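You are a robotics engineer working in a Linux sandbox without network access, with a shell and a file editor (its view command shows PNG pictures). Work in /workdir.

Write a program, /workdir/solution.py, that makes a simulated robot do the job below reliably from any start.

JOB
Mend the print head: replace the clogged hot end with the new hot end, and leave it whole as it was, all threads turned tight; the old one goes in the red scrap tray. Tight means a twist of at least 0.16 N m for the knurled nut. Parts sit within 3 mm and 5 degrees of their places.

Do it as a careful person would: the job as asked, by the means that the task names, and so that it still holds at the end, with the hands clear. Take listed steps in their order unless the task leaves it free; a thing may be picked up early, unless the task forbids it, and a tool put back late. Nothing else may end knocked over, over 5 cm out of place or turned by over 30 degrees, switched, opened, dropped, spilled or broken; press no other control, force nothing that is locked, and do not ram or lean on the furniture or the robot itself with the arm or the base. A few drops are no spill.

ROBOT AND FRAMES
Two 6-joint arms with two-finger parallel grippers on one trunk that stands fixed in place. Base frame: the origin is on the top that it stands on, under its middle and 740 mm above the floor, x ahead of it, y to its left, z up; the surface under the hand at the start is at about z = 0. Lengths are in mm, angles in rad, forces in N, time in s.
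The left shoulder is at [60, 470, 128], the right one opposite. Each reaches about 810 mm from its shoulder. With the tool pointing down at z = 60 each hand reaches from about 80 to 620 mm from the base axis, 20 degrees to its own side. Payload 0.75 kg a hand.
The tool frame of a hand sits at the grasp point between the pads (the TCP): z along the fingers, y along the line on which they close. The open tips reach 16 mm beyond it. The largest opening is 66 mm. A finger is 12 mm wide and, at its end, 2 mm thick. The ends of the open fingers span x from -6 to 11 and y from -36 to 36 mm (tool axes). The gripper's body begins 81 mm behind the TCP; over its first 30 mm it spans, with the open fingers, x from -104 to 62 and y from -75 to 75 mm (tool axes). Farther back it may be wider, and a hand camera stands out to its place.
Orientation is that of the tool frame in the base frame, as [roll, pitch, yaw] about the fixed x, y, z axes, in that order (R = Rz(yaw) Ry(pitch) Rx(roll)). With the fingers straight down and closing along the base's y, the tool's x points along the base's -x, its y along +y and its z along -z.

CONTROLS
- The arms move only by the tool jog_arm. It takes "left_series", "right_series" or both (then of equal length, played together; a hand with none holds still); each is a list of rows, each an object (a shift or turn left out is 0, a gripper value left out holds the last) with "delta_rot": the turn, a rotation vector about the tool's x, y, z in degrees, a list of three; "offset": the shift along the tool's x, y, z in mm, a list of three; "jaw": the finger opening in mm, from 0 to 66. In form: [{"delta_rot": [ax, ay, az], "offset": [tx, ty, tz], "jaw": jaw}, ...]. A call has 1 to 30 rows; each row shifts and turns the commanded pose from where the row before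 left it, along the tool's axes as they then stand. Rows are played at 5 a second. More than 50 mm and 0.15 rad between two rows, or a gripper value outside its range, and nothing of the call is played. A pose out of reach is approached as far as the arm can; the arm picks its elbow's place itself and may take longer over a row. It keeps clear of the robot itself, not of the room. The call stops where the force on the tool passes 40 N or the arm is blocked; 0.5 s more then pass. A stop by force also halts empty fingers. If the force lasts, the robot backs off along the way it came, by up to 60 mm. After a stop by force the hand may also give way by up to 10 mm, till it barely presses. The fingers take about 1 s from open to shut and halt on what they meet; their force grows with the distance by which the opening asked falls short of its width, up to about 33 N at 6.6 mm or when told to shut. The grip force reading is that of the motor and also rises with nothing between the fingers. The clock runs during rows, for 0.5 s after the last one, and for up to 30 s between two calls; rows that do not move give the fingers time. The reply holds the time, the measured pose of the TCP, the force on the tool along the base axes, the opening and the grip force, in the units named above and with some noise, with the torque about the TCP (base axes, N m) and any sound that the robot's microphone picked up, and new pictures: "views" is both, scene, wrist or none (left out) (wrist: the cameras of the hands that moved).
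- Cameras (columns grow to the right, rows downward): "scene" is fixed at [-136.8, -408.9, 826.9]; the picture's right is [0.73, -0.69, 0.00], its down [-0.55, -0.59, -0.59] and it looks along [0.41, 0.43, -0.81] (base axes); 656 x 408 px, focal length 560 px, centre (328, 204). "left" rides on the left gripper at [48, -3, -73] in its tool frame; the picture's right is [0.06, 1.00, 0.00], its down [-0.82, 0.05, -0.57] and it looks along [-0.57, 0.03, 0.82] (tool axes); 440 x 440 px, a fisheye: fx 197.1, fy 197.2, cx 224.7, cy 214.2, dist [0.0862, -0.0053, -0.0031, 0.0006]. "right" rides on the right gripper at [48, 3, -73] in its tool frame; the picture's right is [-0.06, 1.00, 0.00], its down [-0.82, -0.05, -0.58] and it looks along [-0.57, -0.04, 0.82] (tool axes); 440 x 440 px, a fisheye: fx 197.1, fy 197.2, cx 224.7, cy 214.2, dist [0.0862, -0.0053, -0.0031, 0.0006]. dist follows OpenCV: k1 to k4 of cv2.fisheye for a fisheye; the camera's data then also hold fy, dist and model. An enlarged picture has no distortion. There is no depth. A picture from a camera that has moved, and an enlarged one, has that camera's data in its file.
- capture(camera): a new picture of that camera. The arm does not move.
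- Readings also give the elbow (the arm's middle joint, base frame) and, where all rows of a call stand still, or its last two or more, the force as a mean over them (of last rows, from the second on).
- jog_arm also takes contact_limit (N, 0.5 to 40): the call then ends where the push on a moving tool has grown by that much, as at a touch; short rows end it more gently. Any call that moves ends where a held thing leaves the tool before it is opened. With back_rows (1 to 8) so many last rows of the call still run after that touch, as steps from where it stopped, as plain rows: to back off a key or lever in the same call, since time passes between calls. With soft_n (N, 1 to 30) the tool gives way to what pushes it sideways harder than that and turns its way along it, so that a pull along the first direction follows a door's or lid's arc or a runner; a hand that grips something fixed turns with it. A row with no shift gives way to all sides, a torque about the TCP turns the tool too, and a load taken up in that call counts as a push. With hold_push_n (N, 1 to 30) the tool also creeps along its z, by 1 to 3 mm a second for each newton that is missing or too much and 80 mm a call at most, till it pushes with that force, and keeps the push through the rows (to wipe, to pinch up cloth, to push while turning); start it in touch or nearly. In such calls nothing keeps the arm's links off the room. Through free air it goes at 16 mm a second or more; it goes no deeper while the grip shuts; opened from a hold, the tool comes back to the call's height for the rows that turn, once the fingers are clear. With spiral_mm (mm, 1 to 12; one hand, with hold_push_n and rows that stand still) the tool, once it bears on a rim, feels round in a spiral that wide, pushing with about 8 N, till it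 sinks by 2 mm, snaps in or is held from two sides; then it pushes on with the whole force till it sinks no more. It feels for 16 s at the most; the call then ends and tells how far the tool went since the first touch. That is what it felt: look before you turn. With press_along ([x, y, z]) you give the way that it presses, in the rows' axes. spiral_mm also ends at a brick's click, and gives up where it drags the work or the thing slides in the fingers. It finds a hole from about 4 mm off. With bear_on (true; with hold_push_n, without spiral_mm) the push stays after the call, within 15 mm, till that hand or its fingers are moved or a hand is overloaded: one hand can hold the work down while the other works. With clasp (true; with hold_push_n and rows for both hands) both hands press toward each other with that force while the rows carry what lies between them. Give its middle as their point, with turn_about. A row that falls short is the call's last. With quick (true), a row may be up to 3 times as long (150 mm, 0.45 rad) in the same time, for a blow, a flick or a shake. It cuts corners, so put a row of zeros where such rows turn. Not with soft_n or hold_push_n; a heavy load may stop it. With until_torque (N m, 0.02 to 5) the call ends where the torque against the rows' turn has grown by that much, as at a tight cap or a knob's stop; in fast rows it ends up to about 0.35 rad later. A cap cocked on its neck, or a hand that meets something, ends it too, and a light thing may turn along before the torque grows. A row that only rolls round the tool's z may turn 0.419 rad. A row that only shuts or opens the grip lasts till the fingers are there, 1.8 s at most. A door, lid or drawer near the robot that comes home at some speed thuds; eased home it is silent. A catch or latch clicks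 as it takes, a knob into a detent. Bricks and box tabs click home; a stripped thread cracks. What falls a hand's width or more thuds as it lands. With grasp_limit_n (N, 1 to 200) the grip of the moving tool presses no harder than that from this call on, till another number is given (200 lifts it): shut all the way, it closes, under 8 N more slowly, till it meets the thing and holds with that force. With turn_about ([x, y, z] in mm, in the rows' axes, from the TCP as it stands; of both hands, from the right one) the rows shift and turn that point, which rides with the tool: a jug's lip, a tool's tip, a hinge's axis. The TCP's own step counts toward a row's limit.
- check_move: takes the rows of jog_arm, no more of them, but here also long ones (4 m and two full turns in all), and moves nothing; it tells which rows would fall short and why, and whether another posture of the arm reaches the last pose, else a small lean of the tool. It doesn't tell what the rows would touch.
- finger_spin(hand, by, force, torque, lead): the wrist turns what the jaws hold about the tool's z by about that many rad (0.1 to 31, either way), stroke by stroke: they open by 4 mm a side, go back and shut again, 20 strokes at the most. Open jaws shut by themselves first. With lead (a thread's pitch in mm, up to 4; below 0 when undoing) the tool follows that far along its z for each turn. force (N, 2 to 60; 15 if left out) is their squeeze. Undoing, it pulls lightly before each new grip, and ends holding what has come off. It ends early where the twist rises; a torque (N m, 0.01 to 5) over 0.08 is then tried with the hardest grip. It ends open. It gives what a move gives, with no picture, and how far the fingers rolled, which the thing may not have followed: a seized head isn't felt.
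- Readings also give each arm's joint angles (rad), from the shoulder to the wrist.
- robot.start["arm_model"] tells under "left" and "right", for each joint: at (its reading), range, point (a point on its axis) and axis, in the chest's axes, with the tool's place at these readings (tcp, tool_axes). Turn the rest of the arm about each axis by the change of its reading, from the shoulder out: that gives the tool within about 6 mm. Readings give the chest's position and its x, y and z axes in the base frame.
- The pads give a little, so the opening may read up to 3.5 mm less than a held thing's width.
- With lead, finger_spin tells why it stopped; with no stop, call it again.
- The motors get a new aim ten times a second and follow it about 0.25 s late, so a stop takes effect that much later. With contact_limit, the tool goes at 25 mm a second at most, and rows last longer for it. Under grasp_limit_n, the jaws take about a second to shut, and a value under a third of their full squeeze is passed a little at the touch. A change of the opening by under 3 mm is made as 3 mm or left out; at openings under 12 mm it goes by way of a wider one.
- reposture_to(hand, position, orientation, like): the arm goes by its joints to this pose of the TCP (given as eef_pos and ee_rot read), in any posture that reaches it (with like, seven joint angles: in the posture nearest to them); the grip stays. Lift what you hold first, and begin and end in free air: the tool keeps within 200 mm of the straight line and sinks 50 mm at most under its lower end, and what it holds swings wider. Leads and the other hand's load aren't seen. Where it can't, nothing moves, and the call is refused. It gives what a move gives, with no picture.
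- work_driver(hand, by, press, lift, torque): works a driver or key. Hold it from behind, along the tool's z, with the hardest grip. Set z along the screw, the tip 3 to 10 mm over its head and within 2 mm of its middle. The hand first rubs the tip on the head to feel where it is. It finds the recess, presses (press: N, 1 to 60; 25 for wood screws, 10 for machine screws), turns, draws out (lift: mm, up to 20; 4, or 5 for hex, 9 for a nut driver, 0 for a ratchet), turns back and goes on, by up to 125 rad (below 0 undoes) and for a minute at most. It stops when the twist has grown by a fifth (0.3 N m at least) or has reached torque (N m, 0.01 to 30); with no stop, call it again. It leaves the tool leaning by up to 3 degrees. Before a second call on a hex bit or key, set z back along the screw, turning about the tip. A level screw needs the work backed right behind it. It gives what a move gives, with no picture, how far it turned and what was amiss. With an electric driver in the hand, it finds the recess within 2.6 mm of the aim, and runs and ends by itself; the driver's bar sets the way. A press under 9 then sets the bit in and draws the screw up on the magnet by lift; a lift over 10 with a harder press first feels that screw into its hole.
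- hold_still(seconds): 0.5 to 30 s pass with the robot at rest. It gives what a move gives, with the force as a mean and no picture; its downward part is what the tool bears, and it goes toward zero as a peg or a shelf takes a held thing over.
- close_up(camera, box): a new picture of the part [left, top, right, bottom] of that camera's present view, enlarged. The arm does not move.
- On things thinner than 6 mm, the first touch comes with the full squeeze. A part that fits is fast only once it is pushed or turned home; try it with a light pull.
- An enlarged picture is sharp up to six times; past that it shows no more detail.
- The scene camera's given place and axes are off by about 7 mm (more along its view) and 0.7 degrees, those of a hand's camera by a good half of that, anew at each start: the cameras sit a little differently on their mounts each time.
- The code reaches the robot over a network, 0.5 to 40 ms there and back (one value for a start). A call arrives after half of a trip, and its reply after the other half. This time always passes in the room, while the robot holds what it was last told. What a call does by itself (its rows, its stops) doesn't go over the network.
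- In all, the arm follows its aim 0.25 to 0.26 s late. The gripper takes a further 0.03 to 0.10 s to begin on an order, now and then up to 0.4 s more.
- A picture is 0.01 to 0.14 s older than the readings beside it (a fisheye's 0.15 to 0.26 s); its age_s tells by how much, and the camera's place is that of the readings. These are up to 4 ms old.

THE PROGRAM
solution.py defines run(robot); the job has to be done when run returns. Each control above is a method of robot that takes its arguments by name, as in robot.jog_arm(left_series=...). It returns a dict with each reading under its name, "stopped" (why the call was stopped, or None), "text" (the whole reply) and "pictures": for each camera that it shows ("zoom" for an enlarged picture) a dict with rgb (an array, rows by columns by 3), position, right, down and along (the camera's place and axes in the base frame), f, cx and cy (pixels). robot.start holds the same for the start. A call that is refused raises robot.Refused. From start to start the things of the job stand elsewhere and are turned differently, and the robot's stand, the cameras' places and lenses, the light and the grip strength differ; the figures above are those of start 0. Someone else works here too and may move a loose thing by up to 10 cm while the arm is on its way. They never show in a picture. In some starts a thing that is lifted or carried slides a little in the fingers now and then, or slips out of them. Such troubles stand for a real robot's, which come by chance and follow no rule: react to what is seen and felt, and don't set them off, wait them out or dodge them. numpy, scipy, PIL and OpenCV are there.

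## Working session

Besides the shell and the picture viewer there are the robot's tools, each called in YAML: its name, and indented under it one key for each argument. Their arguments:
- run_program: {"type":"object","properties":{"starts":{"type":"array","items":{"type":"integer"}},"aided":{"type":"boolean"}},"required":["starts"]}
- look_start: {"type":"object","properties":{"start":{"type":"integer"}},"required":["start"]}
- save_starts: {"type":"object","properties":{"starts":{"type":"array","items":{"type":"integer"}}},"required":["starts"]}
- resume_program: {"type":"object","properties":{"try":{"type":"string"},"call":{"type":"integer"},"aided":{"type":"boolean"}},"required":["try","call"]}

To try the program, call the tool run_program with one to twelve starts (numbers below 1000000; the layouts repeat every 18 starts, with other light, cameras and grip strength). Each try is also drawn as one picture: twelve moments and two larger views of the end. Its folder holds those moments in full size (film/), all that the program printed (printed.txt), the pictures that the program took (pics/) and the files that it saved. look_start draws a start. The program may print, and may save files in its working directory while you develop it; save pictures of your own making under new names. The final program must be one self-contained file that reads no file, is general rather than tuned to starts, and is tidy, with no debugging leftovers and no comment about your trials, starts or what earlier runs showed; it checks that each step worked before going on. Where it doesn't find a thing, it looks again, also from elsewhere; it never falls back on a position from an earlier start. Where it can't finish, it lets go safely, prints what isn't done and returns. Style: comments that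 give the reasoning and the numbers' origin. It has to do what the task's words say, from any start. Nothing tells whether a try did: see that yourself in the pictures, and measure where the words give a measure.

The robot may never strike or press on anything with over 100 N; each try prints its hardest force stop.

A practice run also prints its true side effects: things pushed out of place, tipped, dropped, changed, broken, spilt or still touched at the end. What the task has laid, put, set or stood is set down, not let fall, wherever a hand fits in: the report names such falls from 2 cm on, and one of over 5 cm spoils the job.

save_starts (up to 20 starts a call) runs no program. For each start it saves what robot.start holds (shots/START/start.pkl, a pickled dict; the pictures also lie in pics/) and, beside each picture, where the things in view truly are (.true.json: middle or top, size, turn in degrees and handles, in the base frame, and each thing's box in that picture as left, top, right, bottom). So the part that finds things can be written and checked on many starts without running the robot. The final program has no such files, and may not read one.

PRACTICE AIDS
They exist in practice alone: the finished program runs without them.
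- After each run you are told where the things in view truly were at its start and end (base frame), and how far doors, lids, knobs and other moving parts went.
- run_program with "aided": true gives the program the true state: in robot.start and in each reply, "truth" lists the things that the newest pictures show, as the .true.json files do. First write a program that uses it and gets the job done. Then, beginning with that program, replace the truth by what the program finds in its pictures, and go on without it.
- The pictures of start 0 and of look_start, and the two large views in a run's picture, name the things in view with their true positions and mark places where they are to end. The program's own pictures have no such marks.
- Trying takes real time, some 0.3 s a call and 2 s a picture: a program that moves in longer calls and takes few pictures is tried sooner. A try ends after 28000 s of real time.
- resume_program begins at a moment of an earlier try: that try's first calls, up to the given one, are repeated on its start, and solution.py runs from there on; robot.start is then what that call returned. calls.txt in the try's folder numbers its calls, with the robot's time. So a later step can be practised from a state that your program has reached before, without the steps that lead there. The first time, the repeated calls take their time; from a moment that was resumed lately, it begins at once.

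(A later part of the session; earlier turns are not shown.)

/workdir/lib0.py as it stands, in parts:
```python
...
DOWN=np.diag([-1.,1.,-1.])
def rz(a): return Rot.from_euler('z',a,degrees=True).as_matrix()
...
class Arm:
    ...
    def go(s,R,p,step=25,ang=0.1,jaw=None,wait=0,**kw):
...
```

```bash
cd /workdir; cut -c1-130 runs/003_start2/printed.txt | grep -v '^left' | head -72; ls runs/003_start2 runs/003_start2/pics; cat > grid.py <<'E'
import cv2,sys,numpy as np
# usage: grid.py out ncols scale files...
out,nc,sc=sys.argv[1],int(sys.argv[2]),float(sys.argv[3])
ims=[]
for f in sys.argv[4:]:
    im=cv2.imread(f); im=cv2.resize(im,None,fx=sc,fy=sc,interpolation=cv2.INTER_AREA if sc<1 else cv2.INTER_CUBIC)
    cv2.putText(im,f.split('/')[-1][:-4],(3,12),0,0.45,(0,255,255),1); ims.append(im)
H=max(i.shape[0] for i in ims);W=max(i.shape[1] for i in ims)
ims=[cv2.copyMakeBorder(i,0,H-i.shape[0],0,W-i.shape[1],0) for i in ims]
while len(ims)%nc: ims.append(np.zeros_like(ims[0]))
cv2.imwrite(out,np.vstack([np.hstack(ims[i:i+nc]) for i in range(0,len(ims),nc)]))
E
python3 grid.py v/a.png 3 1 $(ls runs/003_start2/pics/*.png | grep -v 000_)
```

```text
t2.4 cmd [280. 300. 300.] err [-0.5 -2.1  0.6] [-0.49 -0.17  0.21] F [ 4.4 -4.5  4.5] T [ 0.   -0.1   0.11] w 66.0 0.0 None
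t4.3 cmd [241. -68. 260.] err [ 0.3 -4.1 -0.7] [-0.32 -0.    0.21] F [-3.2 -8.9 -5.2] T [0.07 0.   0.11] w 66.0 0.0 None
time: 4.3
right_eef_pos: [241.3, -72.1, 259.3]
right_ee_rot: [-3.136, 0.0, -3.138]
right_force: [-3.2, -8.9, -5.2]
right_wrist_torque: [0.07, 0.0, 0.11]
right_gripper_width: 66.0
right_grip_force: 0.0
right_joint angles: [1.143, 0.295, 0.0, 1.07, -0.002, 1.78, 1.14]
right_elbow: [120.0, -339.1, 398.0]
right joints allow a turn about the tool's z of: [1.92, -4.189]
chest position: [0.1, 0.0, 127.9]
chest axes: [[1.0, 0.0, 0.0], [0.0, 1.0, 0.0], [0.0, 0.0, 1.0]]
t6.8 cmd [241. -68. 260.] err [ 0.8 -3.7 -1. ] [-0.32 -0.11  0.09] F [-3.4 -9.2 -5. ] T [0.03 0.05 0.1 ] w 66.0 0.0 None
t7.6 cmd [242. -68. 260.] err [ 0.3 -2.3 -0.7] [-0.21 -0.11  0.09] F [-4.1 -9.1 -5.1] T [0.15 0.   0.07] w 66.0 0.0 None
t8.3 cmd [243. -68. 260.] err [-0.6 -1.8 -0.6] [-0.21 -0.11  0.09] F [-4.5 -9.6 -6.4] T [ 0.12 -0.01  0.02] w 66.0 0.0 None
t9.0 cmd [244. -68. 260.] err [-1.1 -1.   0. ] [-0.32 -0.11  0.09] F [-4.2 -9.1 -5.5] T [0.1  0.03 0.  ] w 66.0 0.2 None
t9.8 cmd [245. -68. 260.] err [-1.8 -0.3  0. ] [-0.32 -0.11  0.09] F [-4.6 -7.4 -4.2] T [ 0.1   0.05 -0.04] w 66.0 0.0 None
t10.5 cmd [246. -68. 260.] err [-2.   0.1 -0.3] [-0.32 -0.11  0.09] F [-4.7 -9.9 -5.4] T [ 0.07  0.   -0.04] w 66.0 0.1 None
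t11.2 cmd [247. -68. 260.] err [-2.5  0.3 -0.3] [-0.21 -0.11 -0.03] F [-5.6 -9.1 -6.2] T [ 0.08 -0.02 -0.09] w 66.0 0.0 None
t12.0 cmd [248. -68. 260.] err [-1.8 -0.7 -0.2] [-0.21 -0.11 -0.03] F [-4.8 -8.8 -5.3] T [ 0.1   0.03 -0.05] w 66.0 0.1 None
t12.7 cmd [249. -68. 260.] err [-2.3 -0.5 -0.1] [-0.21 -0.11 -0.03] F [-5.4 -9.7 -6. ] T [ 0.11  0.01 -0.08] w 66.0 0.0 None
t13.4 cmd [248. -68. 260.] err [-1.6 -0.2 -0.3] [-0.21 -0.11 -0.03] F [-5.3 -9.8 -5.6] T [ 0.11 -0.02 -0.05] w 66.0 0.0 None
t14.1 cmd [247. -68. 260.] err [-0.6 -0.2 -0.2] [-0.21 -0.11 -0.03] F [-1.9 -3.7 -2.7] T [ 0.02  0.04 -0.03] w 66.0 0.1 None
t14.8 cmd [246. -68. 260.] err [ 0.5 -0.1 -0.2] [-0.21 -0.11 -0.03] F [-0.3 -2.5  0. ] T [-0.03  0.03  0.01] w 66.0 0.0 None
t15.6 cmd [245. -68. 260.] err [ 1.5 -0.1 -0.3] [-0.21 -0.11 -0.03] F [1.2 1.5 2.1] T [-0.07  0.08  0.09] w 66.0 0.1 None
t16.3 cmd [244. -68. 260.] err [ 2.5  0.1 -0.3] [-0.21 -0.11 -0.03] F [ 1.2 -0.2  0.6] T [0.   0.05 0.07] w 66.0 0.1 None
t17.1 cmd [243. -68. 260.] err [ 3.   0.5 -0.2] [-0.21 -0.11 -0.03] F [3.  3.6 2.8] T [-0.05  0.08  0.11] w 66.0 0.1 None
t17.8 cmd [242. -68. 260.] err [ 3.1  0.8 -0.5] [-0.21 -0.11 -0.03] F [1.7 2.9 3.1] T [-0.04  0.03  0.13] w 66.0 0.0 None
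t18.5 cmd [241. -68. 260.] err [ 2.8  1.3 -1.4] [-0.32 -0.11 -0.03] F [4.4 6.1 4. ] T [-0.09  0.1   0.07] w 66.0 0.0 None
t19.2 cmd [240. -68. 260.] err [ 3.4  1.3 -2.8] [-0.38  0.   -0.03] F [3.4 8.  4.9] T [-0.07  0.07  0.1 ] w 66.0 0.2 None
t19.9 cmd [239. -68. 260.] err [ 2.7  1.7 -3.5] [-0.49  0.   -0.03] F [4.1 8.8 4. ] T [-0.02  0.01  0.11] w 66.0 0.0 None
t20.6 cmd [238. -68. 260.] err [ 2.9  2.  -4. ] [-0.61 -0.    0.03] F [6.1 9.6 4.5] T [0.   0.03 0.12] w 66.0 0.0 None
t21.3 cmd [237. -68. 260.] err [ 1.9  2.4 -4.5] [-0.66  0.11  0.03] F [4.8 8.3 3.3] T [-0.03  0.05  0.11] w 66.0 0.1 None
t22.0 cmd [237. -67. 260.] err [ 1.9  1.4 -4.5] [-0.66  0.11  0.03] F [3.9 8.2 4. ] T [-0.04  0.07  0.11] w 66.0 0.1 None
t22.8 cmd [237. -66. 260.] err [ 1.3  0.7 -4.4] [-0.66  0.11  0.03] F [2.3 1.5 0.7] T [0.01 0.04 0.12] w 66.0 0.0 None
t23.5 cmd [237. -65. 260.] err [ 1.2 -0.2 -4.4] [-0.66  0.11  0.03] F [-0.7 -3.5 -4. ] T [ 0.09 -0.01  0.12] w 66.0 0.1 None
t24.2 cmd [237. -64. 260.] err [ 0.9 -1.  -2.3] [-0.49  0.   -0.09] F [-3.3 -9.  -6.1] T [0.08 0.   0.11] w 66.0 0.0 None
t24.9 cmd [237. -63. 260.] err [ 0.9 -1.2 -0.1] [-0.26 -0.11 -0.09] F [ -3.6 -10.6  -5.9] T [0.08 0.03 0.09] w 66.0 0.1 None
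t25.6 cmd [237. -62. 260.] err [ 1.3 -1.4 -0.2] [-0.26 -0.11 -0.09] F [ -3.8 -11.3  -5.8] T [0.12 0.02 0.12] w 66.0 0.1 None
t26.3 cmd [237. -61. 260.] err [ 1.2 -0.8 -0.7] [-0.26 -0.11 -0.09] F [ -4.3 -11.1  -6.3] T [0.08 0.01 0.08] w 66.0 0.0 None
t27.0 cmd [237. -60. 260.] err [ 1.2 -0.9 -1.3] [-0.26 -0.11 -0.09] F [ -3.6 -10.3  -6.3] T [ 0.11 -0.02  0.13] w 66.0 0.0 None
t27.7 cmd [237. -61. 260.] err [ 1.2  0.  -1.2] [-0.26 -0.11 -0.09] F [-1.1 -3.1 -1.6] T [0.06 0.05 0.08] w 66.0 0.1 None
t28.4 cmd [237. -62. 260.] err [ 1.2  1.  -1.2] [-0.26 -0.11 -0.03] F [-1.1 -2.4 -1.3] T [ 0.    0.02 -0.02] w 66.0 0.1 None
t29.2 cmd [237. -63. 260.] err [ 1.2  2.1 -1.3] [-0.26 -0.11 -0.03] F [1.6 3.8 3. ] T [-0.1   0.04  0.02] w 66.0 0.0 None
t29.9 cmd [237. -64. 260.] err [ 1.5  2.6 -2.7] [-0.49  0.   -0.03] F [3.5 8.6 4.9] T [-0.06  0.07  0.03] w 66.0 0.1 None
t30.6 cmd [237. -65. 260.] err [ 1.4  3.6 -2.8] [-0.49  0.   -0.03] F [4.3 8.5 4.8] T [-0.06  0.05  0.03] w 66.0 0.0 None
t31.3 cmd [237. -66. 260.] err [ 1.1  4.  -5.5] [-0.78  0.11  0.03] F [ 4.9 11.5  5. ] T [-0.05  0.06  0.03] w 66.0 0.0 None
t32.0 cmd [237. -67. 260.] err [ 0.5  3.8 -5.3] [-0.89  0.12 -0.09] F [ 4.5 11.4  4.7] T [-0.05  0.06 -0.06] w 66.0 0.1 None
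t32.7 cmd [237. -68. 260.] err [ 0.   4.  -5.5] [-0.78  0.12 -0.09] F [ 4.9 11.2  5.3] T [-0.09  0.06 -0.07] w 66.0 0.1 None
t33.4 cmd [237. -69. 260.] err [ 0.   4.9 -5.5] [-0.78  0.12 -0.09] F [ 5.  12.   5.2] T [-0.05  0.05 -0.07] w 66.0 0.0 None
t34.1 cmd [237. -70. 260.] err [-0.5  4.5 -5.9] [-0.78  0.12 -0.09] F [ 3.4 11.1  5.2] T [-0.07  0.07 -0.08] w 66.0 0.0 None
t34.9 cmd [237. -71. 260.] err [-0.4  5.  -5.4] [-0.66  0.06 -0.09] F [ 3.7 11.5  4.5] T [-0.02  0.03 -0.08] w 66.0 0.0 None
t35.6 cmd [237. -72. 260.] err [-0.4  5.  -6.2] [-0.84  0.11  0.03] F [ 4.5 11.4  4.9] T [-0.06  0.05 -0.08] w 66.0 0.0 None
t36.3 cmd [237. -72. 261.] err [-0.2  4.3 -6.8] [-0.84  0.12 -0.09] F [3.5 9.6 3.3] T [ 0.17  0.   -0.08] w 66.0 0.0 None
t37.0 cmd [237. -72. 262.] err [-0.1  3.7 -7.5] [-0.84  0.12 -0.09] F [3.1 8.6 2.5] T [ 0.1  -0.01 -0.09] w 66.0 0.0 None
t37.7 cmd [237. -72. 263.] err [ 0.1  2.4 -8.3] [-1.07  0.23 -0.09] F [-0.4  1.8 -1.6] T [ 0.12 -0.03 -0.11] w 66.0 0.1 None
t38.4 cmd [237. -72. 264.] err [-0.1  1.5 -9.2] [-1.29  0.29 -0.09] F [-1.  -0.8 -4. ] T [ 0.08  0.   -0.04] w 66.0 0.1 None
t39.1 cmd [237. -72. 265.] err [-0.2  1.3 -8.3] [-1.29  0.29 -0.09] F [-0.7 -1.  -4.3] T [ 0.09  0.   -0.05] w 66.0 0.1 None
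t39.8 cmd [237. -72. 266.] err [ 0.   1.5 -7.4] [-1.07  0.17 -0.09] F [-1.2 -2.9 -4.6] T [ 0.09 -0.02 -0.03] w 66.0 0.1 None
t40.5 cmd [237. -72. 267.] err [-0.1  1.6 -5.6] [-0.89  0.12 -0.09] F [-2.8 -3.4 -5.4] T [ 0.14  0.   -0.08] w 66.0 0.0 None
t41.2 cmd [237. -72. 268.] err [ 0.   1.7 -4.8] [-0.78  0.12 -0.09] F [-2.9 -5.8 -4.3] T [ 0.07 -0.01 -0.1 ] w 66.0 0.1 None
t42.0 cmd [237. -72. 267.] err [ 0.2  2.1 -3.7] [-0.61  0.   -0.09] F [1.2 3.  1. ] T [-0.1   0.06 -0.01] w 66.0 0.0 None
t42.7 cmd [237. -72. 266.] err [ 0.4  2.3 -3. ] [-0.49  0.   -0.09] F [4.2 7.8 4.2] T [-0.07  0.07 -0.03] w 66.0 0.0 None
t43.4 cmd [237. -72. 265.] err [ 0.7  2.8 -3.8] [-0.49  0.   -0.09] F [3.4 8.3 3.9] T [-0.08  0.03 -0.06] w 66.0 0.0 None
t44.1 cmd [237. -72. 264.] err [ 0.8  3.  -2.8] [-0.49  0.   -0.09] F [2.4 7.2 3.8] T [-0.06  0.08 -0.04] w 66.0 0.0 None
t44.8 cmd [237. -72. 263.] err [ 1.   3.3 -2. ] [-0.44 -0.06 -0.09] F [3.3 7.5 4.7] T [-0.15  0.07 -0.02] w 66.0 0.1 None
t45.5 cmd [237. -72. 262.] err [ 0.8  3.1 -2.8] [-0.49  0.   -0.09] F [3.3 8.  4.5] T [-0.1   0.05  0.  ] w 66.0 0.0 None
t46.2 cmd [237. -72. 261.] err [ 1.   3.4 -4.3] [-0.49  0.   -0.09] F [3.4 8.6 5.3] T [-0.08  0.08  0.03] w 66.0 0.0 None
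t47.0 cmd [237. -72. 260.] err [ 1.   3.5 -3.6] [-0.49  0.   -0.09] F [3.8 8.9 4.9] T [-0.07  0.07 -0.01] w 66.0 0.1 None
t47.7 cmd [237. -72. 259.] err [ 0.8  3.2 -5.6] [-0.78  0.12 -0.09] F [ 4.4 11.2  4.7] T [-0.09  0.04  0.04] w 66.0 0.1 None
runs/003_start2:
calls.txt
film
film.png
out.pkl
pics
printed.txt
solution.py

runs/003_start2/pics:
000_left.json
000_left.png
000_right.json
000_right.png
000_scene.json
000_scene.png
072_right.json
072_right.png
074_right.json
074_right.png
075_right.json
075_right.png
076_right.json
076_right.png
078_right.json
078_right.png
080_right.json
080_right.png
081_zoom.json
081_zoom.png
```

View /workdir/v/a.png

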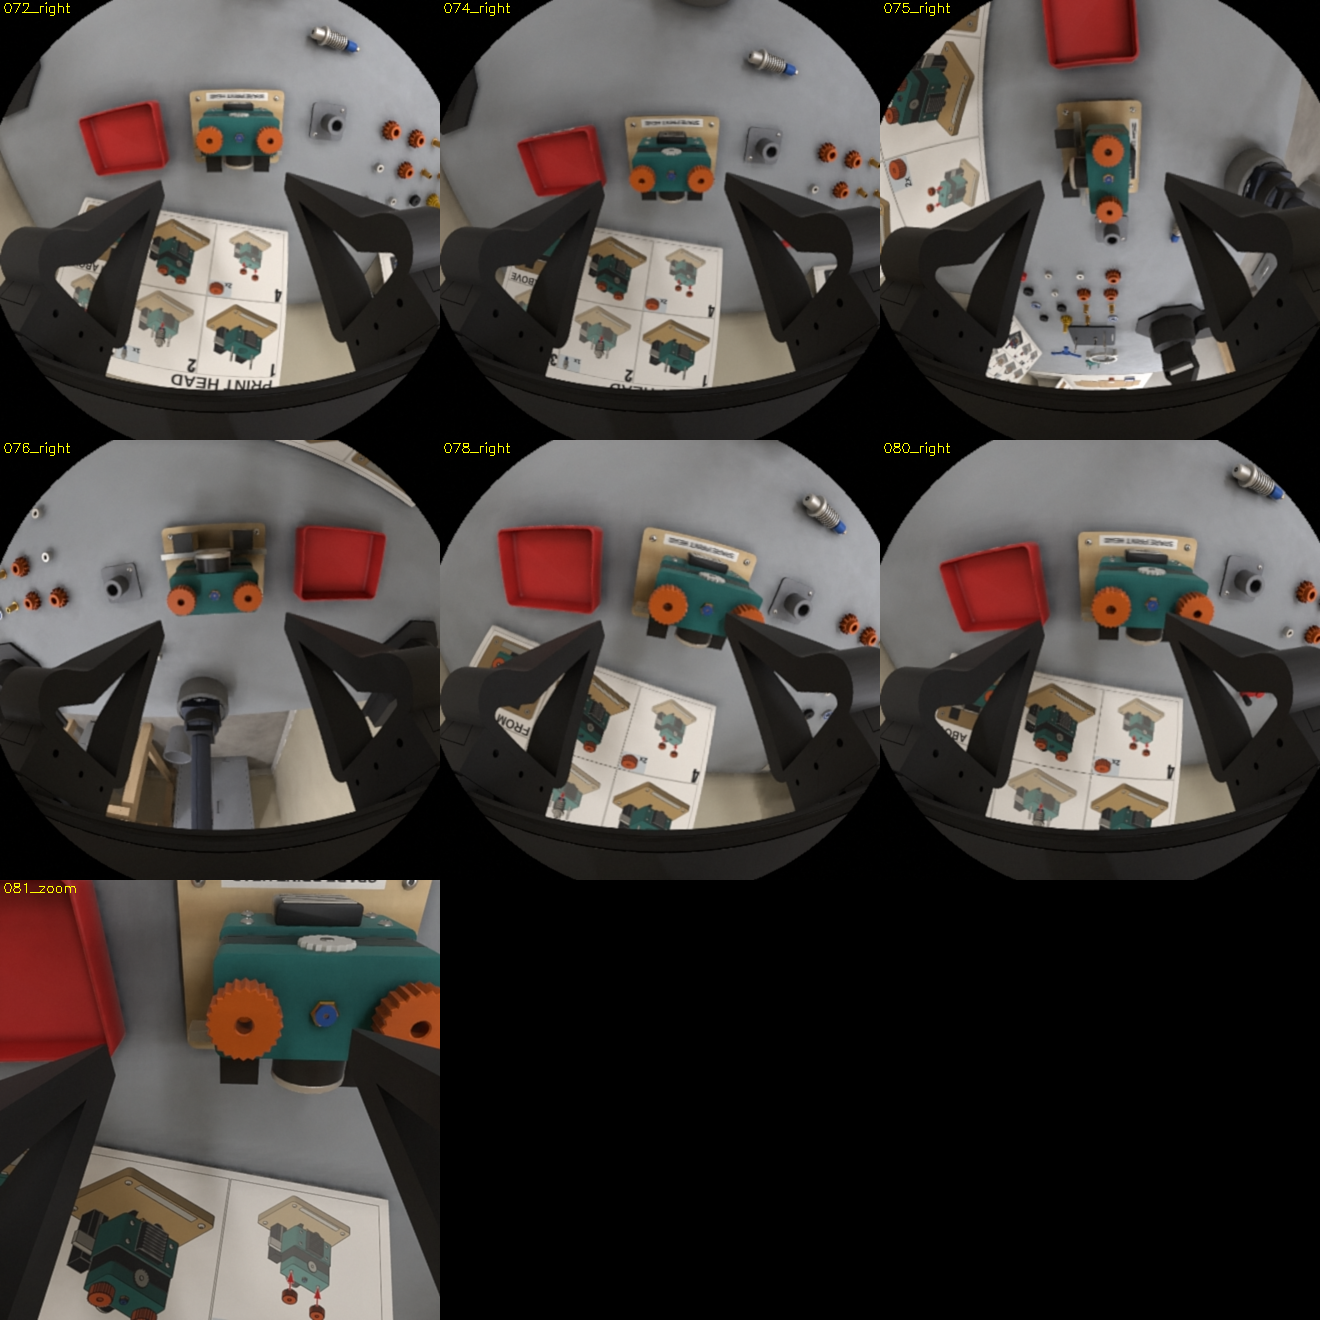

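```bash
cd /workdir; cat > exp.py <<'E'
def proj(p,X):
    d=np.array(X)-p['position']; z=d@p['along']
    return np.array([p['cx']+p['f']*(d@p['right'])/z,p['cy']+p['f']*(d@p['down'])/z]),z
def run(robot):
    a=Arm(robot,'right'); l=Arm(robot,'left')
    T={t['name']:t for t in robot.start['truth']}
    c=np.array(T['extruder']['centre'])+[-7,0,0]
    l.go(DOWN,[250,400,300],step=45)
    sc=robot.start['pictures']['scene']
    out=[]
    for X,h in (([c[0],c[1],55],85),(T['new hot end']['centre'],45)):
        u,z=proj(sc,X); r=max(h*sc['f']/z,34)
        out.append(robot.close_up(camera='scene',box=[u[0]-1.6*r,u[1]-r,u[0]+1.6*r,u[1]+r]))
    for yaw,p in ((0,[c[0]-35,c[1],190]),(90,[c[0],c[1]-45,180]),(180,[c[0]+35,c[1],190])):
        a.go(rz(yaw)@DOWN,p,step=45,ang=0.14,wait=2)
        out.append(robot.close_up(camera='right',box=[140,90,310,260]))
    pickle.dump((T,out),open('out.pkl','wb'))
E
cat lib0.py exp.py > solution.py
```

```text
(no output)
```

run_program:
  starts: [1,14,11]
  aided: true

```text
start 1: the program ran to its end; ended at 11 s after 9 calls; force stops 0; side effects: none; picture: runs/004_start1/film.png
truly, at the start (base frame, mm): new hot end middle [260.0, 49.0, 12.0], turned 128.0 degrees; extruder middle [248.0, -40.0, 94.0], turned -90.0 degrees; knurled nut middle [241.0, -12.0, 116.0], turned -90.0 degrees; knurled nut middle [241.0, -68.0, 116.0], turned -90.0 degrees; scrap top [256.0, -215.0, 4.0], turned -87.0 degrees; red scrap tray middle [256.0, -215.0, 16.0], turned -87.0 degrees; spacer middle [303.0, 218.0, 6.0], turned -99.0 degrees; planet gear middle [234.0, 221.0, 11.0], turned -72.0 degrees; spacer middle [372.0, 217.0, 6.0], turned -101.0 degrees; print head leaflet middle [566.0, -91.0, 133.0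], turned -103.0 degrees; crank middle [438.0, 209.0, 16.0], turned -82.0 degrees; planet gear middle [302.0, 286.0, 11.0], turned -77.0 degrees; planet gear middle [239.0, 287.0, 11.0], turned -115.0 degrees; spacer middle [371.0, 284.0, 6.0], turned -92.0 degrees; thumb nut middle [437.0, 280.0, 8.0], turned -90.0 degrees; brass bush middle [303.0, 350.0, 11.0], turned -109.0 degrees
truly, at the end (base frame, mm): new hot end middle [260.0, 49.0, 12.0], turned 128.0 degrees; extruder middle [248.0, -40.0, 94.0], turned -90.0 degrees; knurled nut middle [241.0, -12.0, 116.0], turned -90.0 degrees; knurled nut middle [241.0, -68.0, 116.0], turned -90.0 degrees; scrap top [256.0, -215.0, 4.0], turned -87.0 degrees; red scrap tray middle [256.0, -215.0, 16.0], turned -87.0 degrees; brass bush middle [237.0, 350.0, 11.0], turned -109.0 degrees; brass bush middle [304.0, 411.0, 11.0], turned -76.0 degrees; large bearing middle [235.0, 415.0, 4.0], turned -97.0 degrees; brass bush middle [303.0, 350.0, 11.0], turned -109.0 degrees; sun gear middle [365.0, 415.0, 24.0], turned -72.0 degrees; planet gear middle [239.0, 287.0, 11.0], turned -115.0 degrees; print head leaflet middle [566.0, -91.0, 133.0], turned -103.0 degrees; planet gear middle [302.0, 286.0, 11.0], turned -77.0 degrees; spacer middle [303.0, 218.0, 6.0], turned -99.0 degrees; thumb nut middle [366.0, 350.0, 8.0], turned -90.0 degrees
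t2.2 cmd [250. 400. 300.] err [ 0.3 -1.5 -2.3] [-0.72  0.11  0.09] F [ 2.8 -2.   2.9] T [-0.03 -0.12  0.11] w 66.0 0.0 None
t4.2 cmd [206. -40. 190.] err [ 1.4 -1.5  0.8] [-0.72 -0.23  0.32] F [-3.6 -9.6 -4. ] T [-0.08  0.1   0.08] w 66.0 0.0 None
t7.5 cmd [241. -85. 180.] err [-2.3  1.5 -6.3] [-0.69 -0.09 -0.01] F [3.8 9.8 2.1] T [-0.07  0.1  -0.08] w 66.0 0.0 None
t10.9 cmd [276. -40. 190.] err [-2.4 -0.1 -0.5] [-0.49 -0.29 -0.12] F [ -5.5 -10.8  -3.8] T [ 0.14  0.03 -0.07] w 66.0 0.1 None

start 14: the program ran to its end; ended at 11 s after 9 calls; force stops 0; side effects: none; picture: runs/004_start14/film.png
truly, at the start (base frame, mm): new hot end middle [263.0, 144.0, 12.0], turned -126.0 degrees; extruder middle [198.0, -40.0, 94.0], turned -90.0 degrees; knurled nut middle [191.0, -12.0, 116.0], turned -90.0 degrees; knurled nut middle [191.0, -68.0, 116.0], turned -90.0 degrees; scrap top [214.0, -161.0, 4.0], turned 3.0 degrees; print head leaflet middle [416.0, -71.0, 133.0], turned -90.0 degrees; red scrap tray middle [214.0, -161.0, 16.0], turned 3.0 degrees; spacer middle [253.0, 218.0, 6.0], turned -99.0 degrees; spacer middle [322.0, 217.0, 6.0], turned -101.0 degrees; crank middle [388.0, 209.0, 16.0], turned -82.0 degrees; planet gear middle [184.0, 221.0, 11.0], turned -72.0 degrees; planet gear middle [252.0, 286.0, 11.0], turned -77.0 degrees; spacer middle [321.0, 284.0, 6.0], turned -92.0 degrees; planet gear middle [189.0, 287.0, 11.0], turned -115.0 degrees; thumb nut middle [387.0, 280.0, 8.0], turned -90.0 degrees; brass bush middle [253.0, 350.0, 11.0], turned -109.0 degrees
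truly, at the end (base frame, mm): new hot end middle [263.0, 144.0, 12.0], turned -126.0 degrees; extruder middle [198.0, -40.0, 94.0], turned -90.0 degrees; knurled nut middle [191.0, -12.0, 116.0], turned -90.0 degrees; knurled nut middle [191.0, -68.0, 116.0], turned -90.0 degrees; scrap top [214.0, -161.0, 4.0], turned 3.0 degrees; red scrap tray middle [214.0, -161.0, 16.0], turned 3.0 degrees; print head leaflet middle [416.0, -71.0, 133.0], turned -90.0 degrees; brass bush middle [254.0, 411.0, 11.0], turned -76.0 degrees; sun gear middle [315.0, 415.0, 24.0], turned -72.0 degrees; brass bush middle [253.0, 350.0, 11.0], turned -109.0 degrees; thumb nut middle [316.0, 350.0, 8.0], turned -90.0 degrees; brass bush middle [187.0, 350.0, 11.0], turned -109.0 degrees; large bearing middle [185.0, 415.0, 4.0], turned -97.0 degrees; planet gear middle [252.0, 286.0, 11.0], turned -77.0 degrees; planet gear middle [189.0, 287.0, 11.0], turned -115.0 degrees; thumb nut middle [380.0, 412.0, 8.0], turned -90.0 degrees
t2.1 cmd [250. 400. 300.] err [ 6.1  0.  -2.2] [-0.61 -0.17 -0.03] F [ 3.  -1.3  4. ] T [-0.01 -0.07  0.09] w 66.1 0.1 None
t4.1 cmd [156. -40. 190.] err [ 1.2 -0.1  2. ] [-0.72 -0.4   0.2 ] F [-2.1 -9.7 -3.2] T [0.01 0.05 0.1 ] w 66.1 0.0 None
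t7.4 cmd [191. -85. 180.] err [-1.7  2.5 -4.1] [-0.8  -0.43 -0.01] F [ 3.4  8.5 -0.3] T [ 0.09  0.02 -0.1 ] w 66.1 0.1 None
t10.7 cmd [226. -40. 190.] err [-3.6 -2.1 -0.8] [-0.61 -0.4   0.11] F [-3.8 -9.4 -3.7] T [ 0.07 -0.06 -0.11] w 66.1 0.1 None

start 11: the program ran to its end; ended at 12 s after 9 calls; force stops 0; side effects: none; picture: runs/004_start11/film.png
truly, at the start (base frame, mm): new hot end middle [123.0, -15.0, 12.0], turned 82.0 degrees; extruder middle [248.0, -40.0, 94.0], turned -90.0 degrees; knurled nut middle [241.0, -12.0, 116.0], turned -90.0 degrees; knurled nut middle [241.0, -68.0, 116.0], turned -90.0 degrees; scrap top [256.0, -215.0, 4.0], turned -87.0 degrees; print head leaflet middle [470.0, -83.0, 133.0], turned -98.0 degrees; spacer middle [303.0, 217.0, 6.0], turned -99.0 degrees; red scrap tray middle [256.0, -215.0, 16.0], turned -87.0 degrees; planet gear middle [234.0, 221.0, 11.0], turned -73.0 degrees; spacer middle [372.0, 217.0, 6.0], turned -101.0 degrees; crank middle [438.0, 209.0, 16.0], turned -82.0 degrees; planet gear middle [302.0, 286.0, 11.0], turned -77.0 degrees; planet gear middle [239.0, 287.0, 11.0], turned -115.0 degrees; spacer middle [371.0, 284.0, 6.0], turned -92.0 degrees; thumb nut middle [437.0, 280.0, 8.0], turned -90.0 degrees; brass bush middle [303.0, 350.0, 11.0], turned -109.0 degrees
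truly, at the end (base frame, mm): new hot end middle [123.0, -15.0, 12.0], turned 82.0 degrees; extruder middle [248.0, -40.0, 94.0], turned -90.0 degrees; knurled nut middle [241.0, -12.0, 116.0], turned -90.0 degrees; knurled nut middle [241.0, -68.0, 116.0], turned -90.0 degrees; scrap top [256.0, -215.0, 4.0], turned -87.0 degrees; print head leaflet middle [470.0, -83.0, 133.0], turned -98.0 degrees; red scrap tray middle [256.0, -215.0, 16.0], turned -87.0 degrees; brass bush middle [237.0, 350.0, 11.0], turned -109.0 degrees; brass bush middle [305.0, 411.0, 11.0], turned -76.0 degrees; large bearing middle [235.0, 415.0, 4.0], turned -97.0 degrees; brass bush middle [303.0, 350.0, 11.0], turned -109.0 degrees; sun gear middle [365.0, 415.0, 24.0], turned -72.0 degrees; planet gear middle [239.0, 287.0, 11.0], turned -115.0 degrees; planet gear middle [302.0, 286.0, 11.0], turned -77.0 degrees; thumb nut middle [366.0, 350.0, 8.0], turned -90.0 degrees; spacer middle [303.0, 217.0, 6.0], turned -99.0 degrees
t2.3 cmd [250. 400. 300.] err [ 0.3  1.  -1. ] [-0.78 -0.29  0.2 ] F [ 4.1 -1.2  4.3] T [-0.01 -0.1   0.1 ] w 65.9 0.1 None
t5.1 cmd [206. -40. 190.] err [-2.3 -2.5 -5.3] [-0.89 -0.4   0.32] F [-2.8 -8.8 -2.7] T [-0.06  0.08  0.1 ] w 65.9 0.1 None
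t8.5 cmd [241. -85. 180.] err [-0.2  1.8 -7.4] [-1.32 -0.37 -0.41] F [3.2 9.7 1.8] T [-0.06  0.07 -0.14] w 65.9 0.1 None
t11.8 cmd [276. -40. 190.] err [-0.5  0.1 -2.3] [-1.01 -0.46 -0.29] F [ -6.  -10.1  -4.1] T [ 0.01 -0.06 -0.14] w 65.9 0.1 None
```

```bash
cd /workdir; python3 grid.py v/a.png 2 1 $(for s in 1 14 11; do ls runs/004_start$s/pics/*zoom.png | head -2; done); python3 grid.py v/b.png 3 1 $(for s in 1 14; do ls runs/004_start$s/pics/*zoom.png | tail -3; done)
```

```text
(no output)
```

View /workdir/v/a.png

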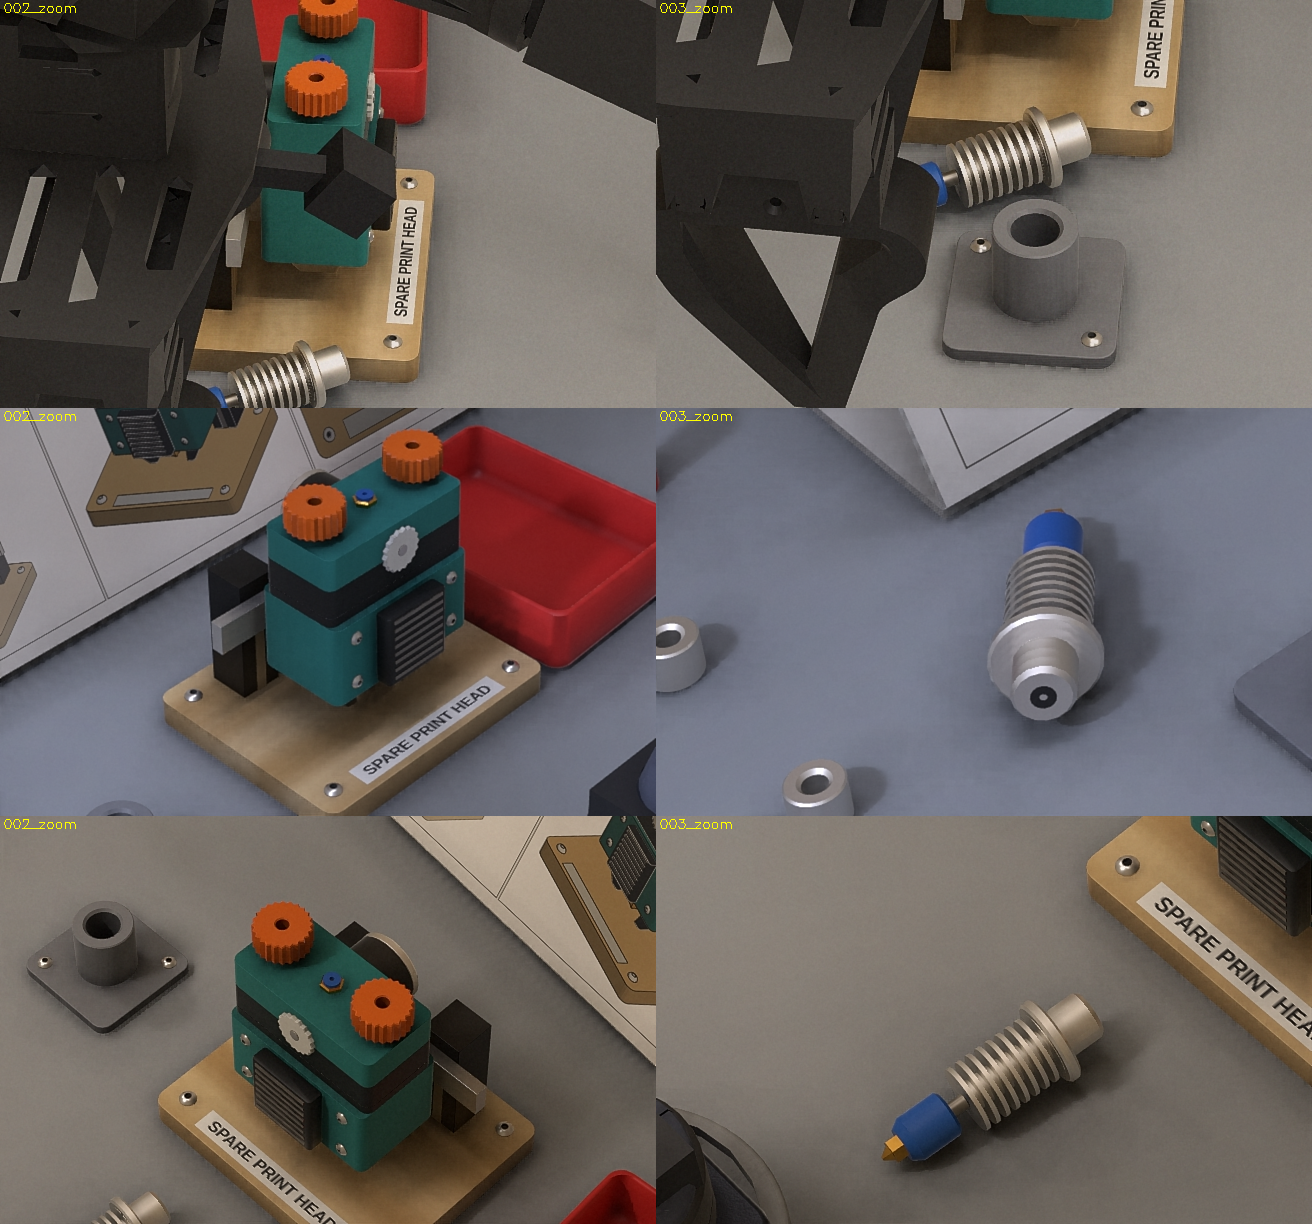

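View /workdir/v/b.png

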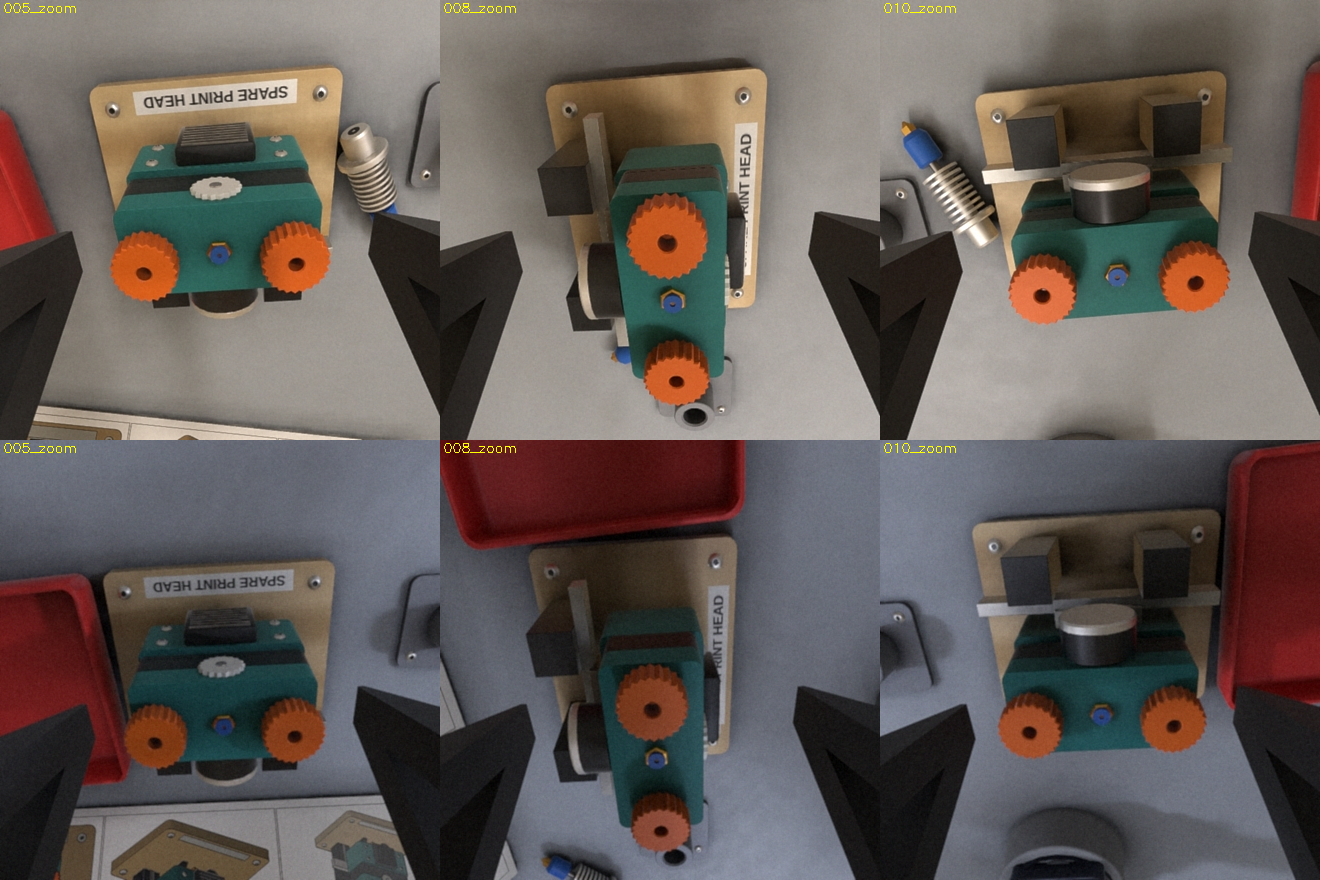

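```bash
cd /workdir; cat > ba0.py <<'E'
import pickle,numpy as np
from scipy.optimize import least_squares
from scipy.spatial.transform import Rotation as Rot
np.set_printoptions(precision=2,suppress=True,linewidth=200)
def L(s,k):
    T,o=pickle.load(open(f'runs/004_start{s}/out.pkl','rb')); p=o[k]['pictures']['zoom']
    c=np.array(T['extruder']['centre'])*[1,1,0]-[7,0,0]
    return p,c
V=[(L(14,0),dict(nL=(314,93),nR=(412,38),cp=(365,86),sBL=(193,287),sFL=(333,382),sFR=(511,258),UL=(357,230),LL=(356,274),UR=(451,169),LR=(451,211),wh=(402,142)),1),
(L(11,0),dict(nL=(282,108),nR=(382,186),cp=(332,163),sFL=(188,282),sBR=(504,312),UL=(245,223),LL=(246,255),UR=(341,303),LR=(342,333),wh=(295,219),st=(102,108),ss1=(44,145),ss2=(168,146)),1),
(L(1,0),dict(nL=(316,77),sFL=(393,341),sFR=(408,182)),1),
(L(1,1),dict(sFL=(485,107),st=(379,229),ss1=(435,338),ss2=(324,244)),1),
(L(1,2),dict(nR=(144,273),nL=(296,264),cp=(219,256),sFR=(112,110),sFL=(320,93),UR=(152,162),LR=(158,148),UL=(280,153),LL=(275,140),wh=(215,185),ss2=(426,175)),0),
(L(1,3),dict(nR=(227,243),nL=(236,381),cp=(233,303),sBR=(129,110),sFR=(303,96),sFL=(298,293),st=(254,415),ss1=(281,409)),0),
(L(1,4),dict(nL=(162,296),nR=(316,283),cp=(237,276),sBL=(117,117),sBR=(325,96),ss2=(21,194)),0)]
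P0=dict(nL=(0,28,124),nR=(0,-28,124),cp=(0,0,112),sBL=(50,50,12),sFL=(-35,50,12),sFR=(-35,-50,12),sBR=(50,-50,12),UL=(-20,30,70),LL=(-20,30,50),UR=(-20,-30,70),LR=(-20,-30,50),wh=(-20,0,95),st=(0,130,30),ss1=(-20,150,4),ss2=(20,110,4))
names=list(P0)
def res(x):
    P=x[:3*len(names)].reshape(-1,3); C=x[3*len(names):].reshape(-1,6); r=[]
    for k,(((p,c),obs,sc),cx) in enumerate(zip(V,C)):
        if k==3: cx=C[2]
        R=Rot.from_rotvec(np.radians(cx[:3])).as_matrix()@np.array([p['right'],p['down'],p['along']]).T
        for n,uv in obs.items():
            d=R.T@(P[names.index(n)]+c-p['position']-cx[3:])
            r+=list(p['f']*d[:2]/d[2]+[p['cx'],p['cy']]-uv)
        r+=list(C[k][:3]/(0.5 if sc else 4))+list(C[k][3:]/(8 if sc else 15))
    r+=list((P[0]-P0['nL'])*10)+list((P[1]-P0['nR'])*10)
    g=lambda n:P[names.index(n)]
    r+=[5*(g('sBL')[2]-g('sFL')[2]),5*(g('sBR')[2]-g('sFR')[2]),5*(g('UL')[0]-g('LL')[0]),5*g('cp')[0]]
    return np.array(r)
s=least_squares(res,np.r_[np.array([P0[n] for n in names],float).ravel(),np.zeros(6*len(V))])
print(np.sqrt(np.mean(s.fun**2)))
for n,p in zip(names,s.x[:3*len(names)].reshape(-1,3)): print(n,p)
C=s.x[3*len(names):].reshape(-1,6); C[3]=C[2]; print(C)
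cams=[]
for ((p,c),obs,sc),cx in zip(V,C):
    R=Rot.from_rotvec(np.radians(cx[:3])).as_matrix()@np.array([p['right'],p['down'],p['along']]).T
    cams.append((p,R,p['position']+cx[3:]-c))
pickle.dump(cams,open('cams0.pkl','wb'))
def hit(k,uv,ax,val):
    p,R,o=cams[k]; d=R@np.array([(uv[0]-p['cx'])/p['f'],(uv[1]-p['cy'])/p['f'],1]); return o+d*(val-o[ax])/d[ax]
print('plate edges', [hit(5,u,2,10) for u in ((326,150),(112,130))],[hit(4,u,2,10) for u in ((97,140),(338,120))])
E
python3 ba0.py
```

```text
0.37389406147294596
nL [ -0.01  27.99 124.01]
nR [ -0.01 -27.99 123.99]
cp [  0.07  -0.22 113.6 ]
sBL [49.79 54.06 13.38]
sFL [-34.82  53.72  13.37]
sFR [-34.54 -54.47  13.52]
sBR [ 50.35 -53.97  13.52]
UL [-22.85  27.71  68.8 ]
LL [-22.79  27.94  46.49]
UR [-22.93 -28.22  68.76]
LR [-22.73 -28.36  46.96]
wh [-21.    -0.29  96.4 ]
st [ -5.89 139.96  32.49]
ss1 [-26.02 160.     6.38]
ss2 [ 13.88 119.82   6.12]
[[-0.05  0.03  0.76  3.42  5.54  0.48]
 [ 0.46 -0.46  0.05  3.78  5.28  3.89]
 [ 0.35  0.38 -0.19  3.78  4.98 -1.76]
 [ 0.35  0.38 -0.19  3.78  4.98 -1.76]
 [ 0.23 -2.67 -0.93  0.67  4.99 -1.55]
 [-0.5  -2.51 -0.71 -1.98  9.67  1.64]
 [-0.79 -2.94 -1.26 -8.01  6.79  1.69]]
plate edges [array([-47.62, -28.25,  10.  ]), array([ 62.09, -44.88,  10.  ])] [array([-19.44, -67.03,  10.  ]), array([-20.56,  64.78,  10.  ])]
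```

```bash
cd /workdir
cat > exp.py <<'E'
def run(robot):
    Arm.show=lambda s:None
    a=Arm(robot,'right'); l=Arm(robot,'left')
    T={t['name']:t for t in robot.start['truth']}
    c=np.array(T['extruder']['centre'])+[-7,0,0]
    out=[]
    l.go(DOWN,[250,400,300],step=45)
    a.go(DOWN,[100,-200,180],step=45)
    for jaw in (66,40,14):
        r=a.go(DOWN,a.cp,jaw=jaw,wait=6)
        out.append((r,robot.close_up(camera='right',box=[125,130,325,330])))
    l.go(DOWN,[130,110,180],step=45)
    for jaw in (66,30):
        r=l.go(DOWN,l.cp,jaw=jaw,wait=6)
        out.append((r,robot.close_up(camera='left',box=[125,130,325,330])))
    l.go(DOWN,[250,400,300],step=45)
    for yaw in (0,60,120,180):
        r=a.go(rz(yaw)@DOWN,[c[0],c[1],175],step=45,ang=0.14,wait=2,jaw=66)
        out.append((r,robot.close_up(camera='right',box=[135,70,315,250])))
    pickle.dump((T,out),open('out.pkl','wb'))
E
cat lib0.py exp.py > solution.py
```

```text
(no output)
```

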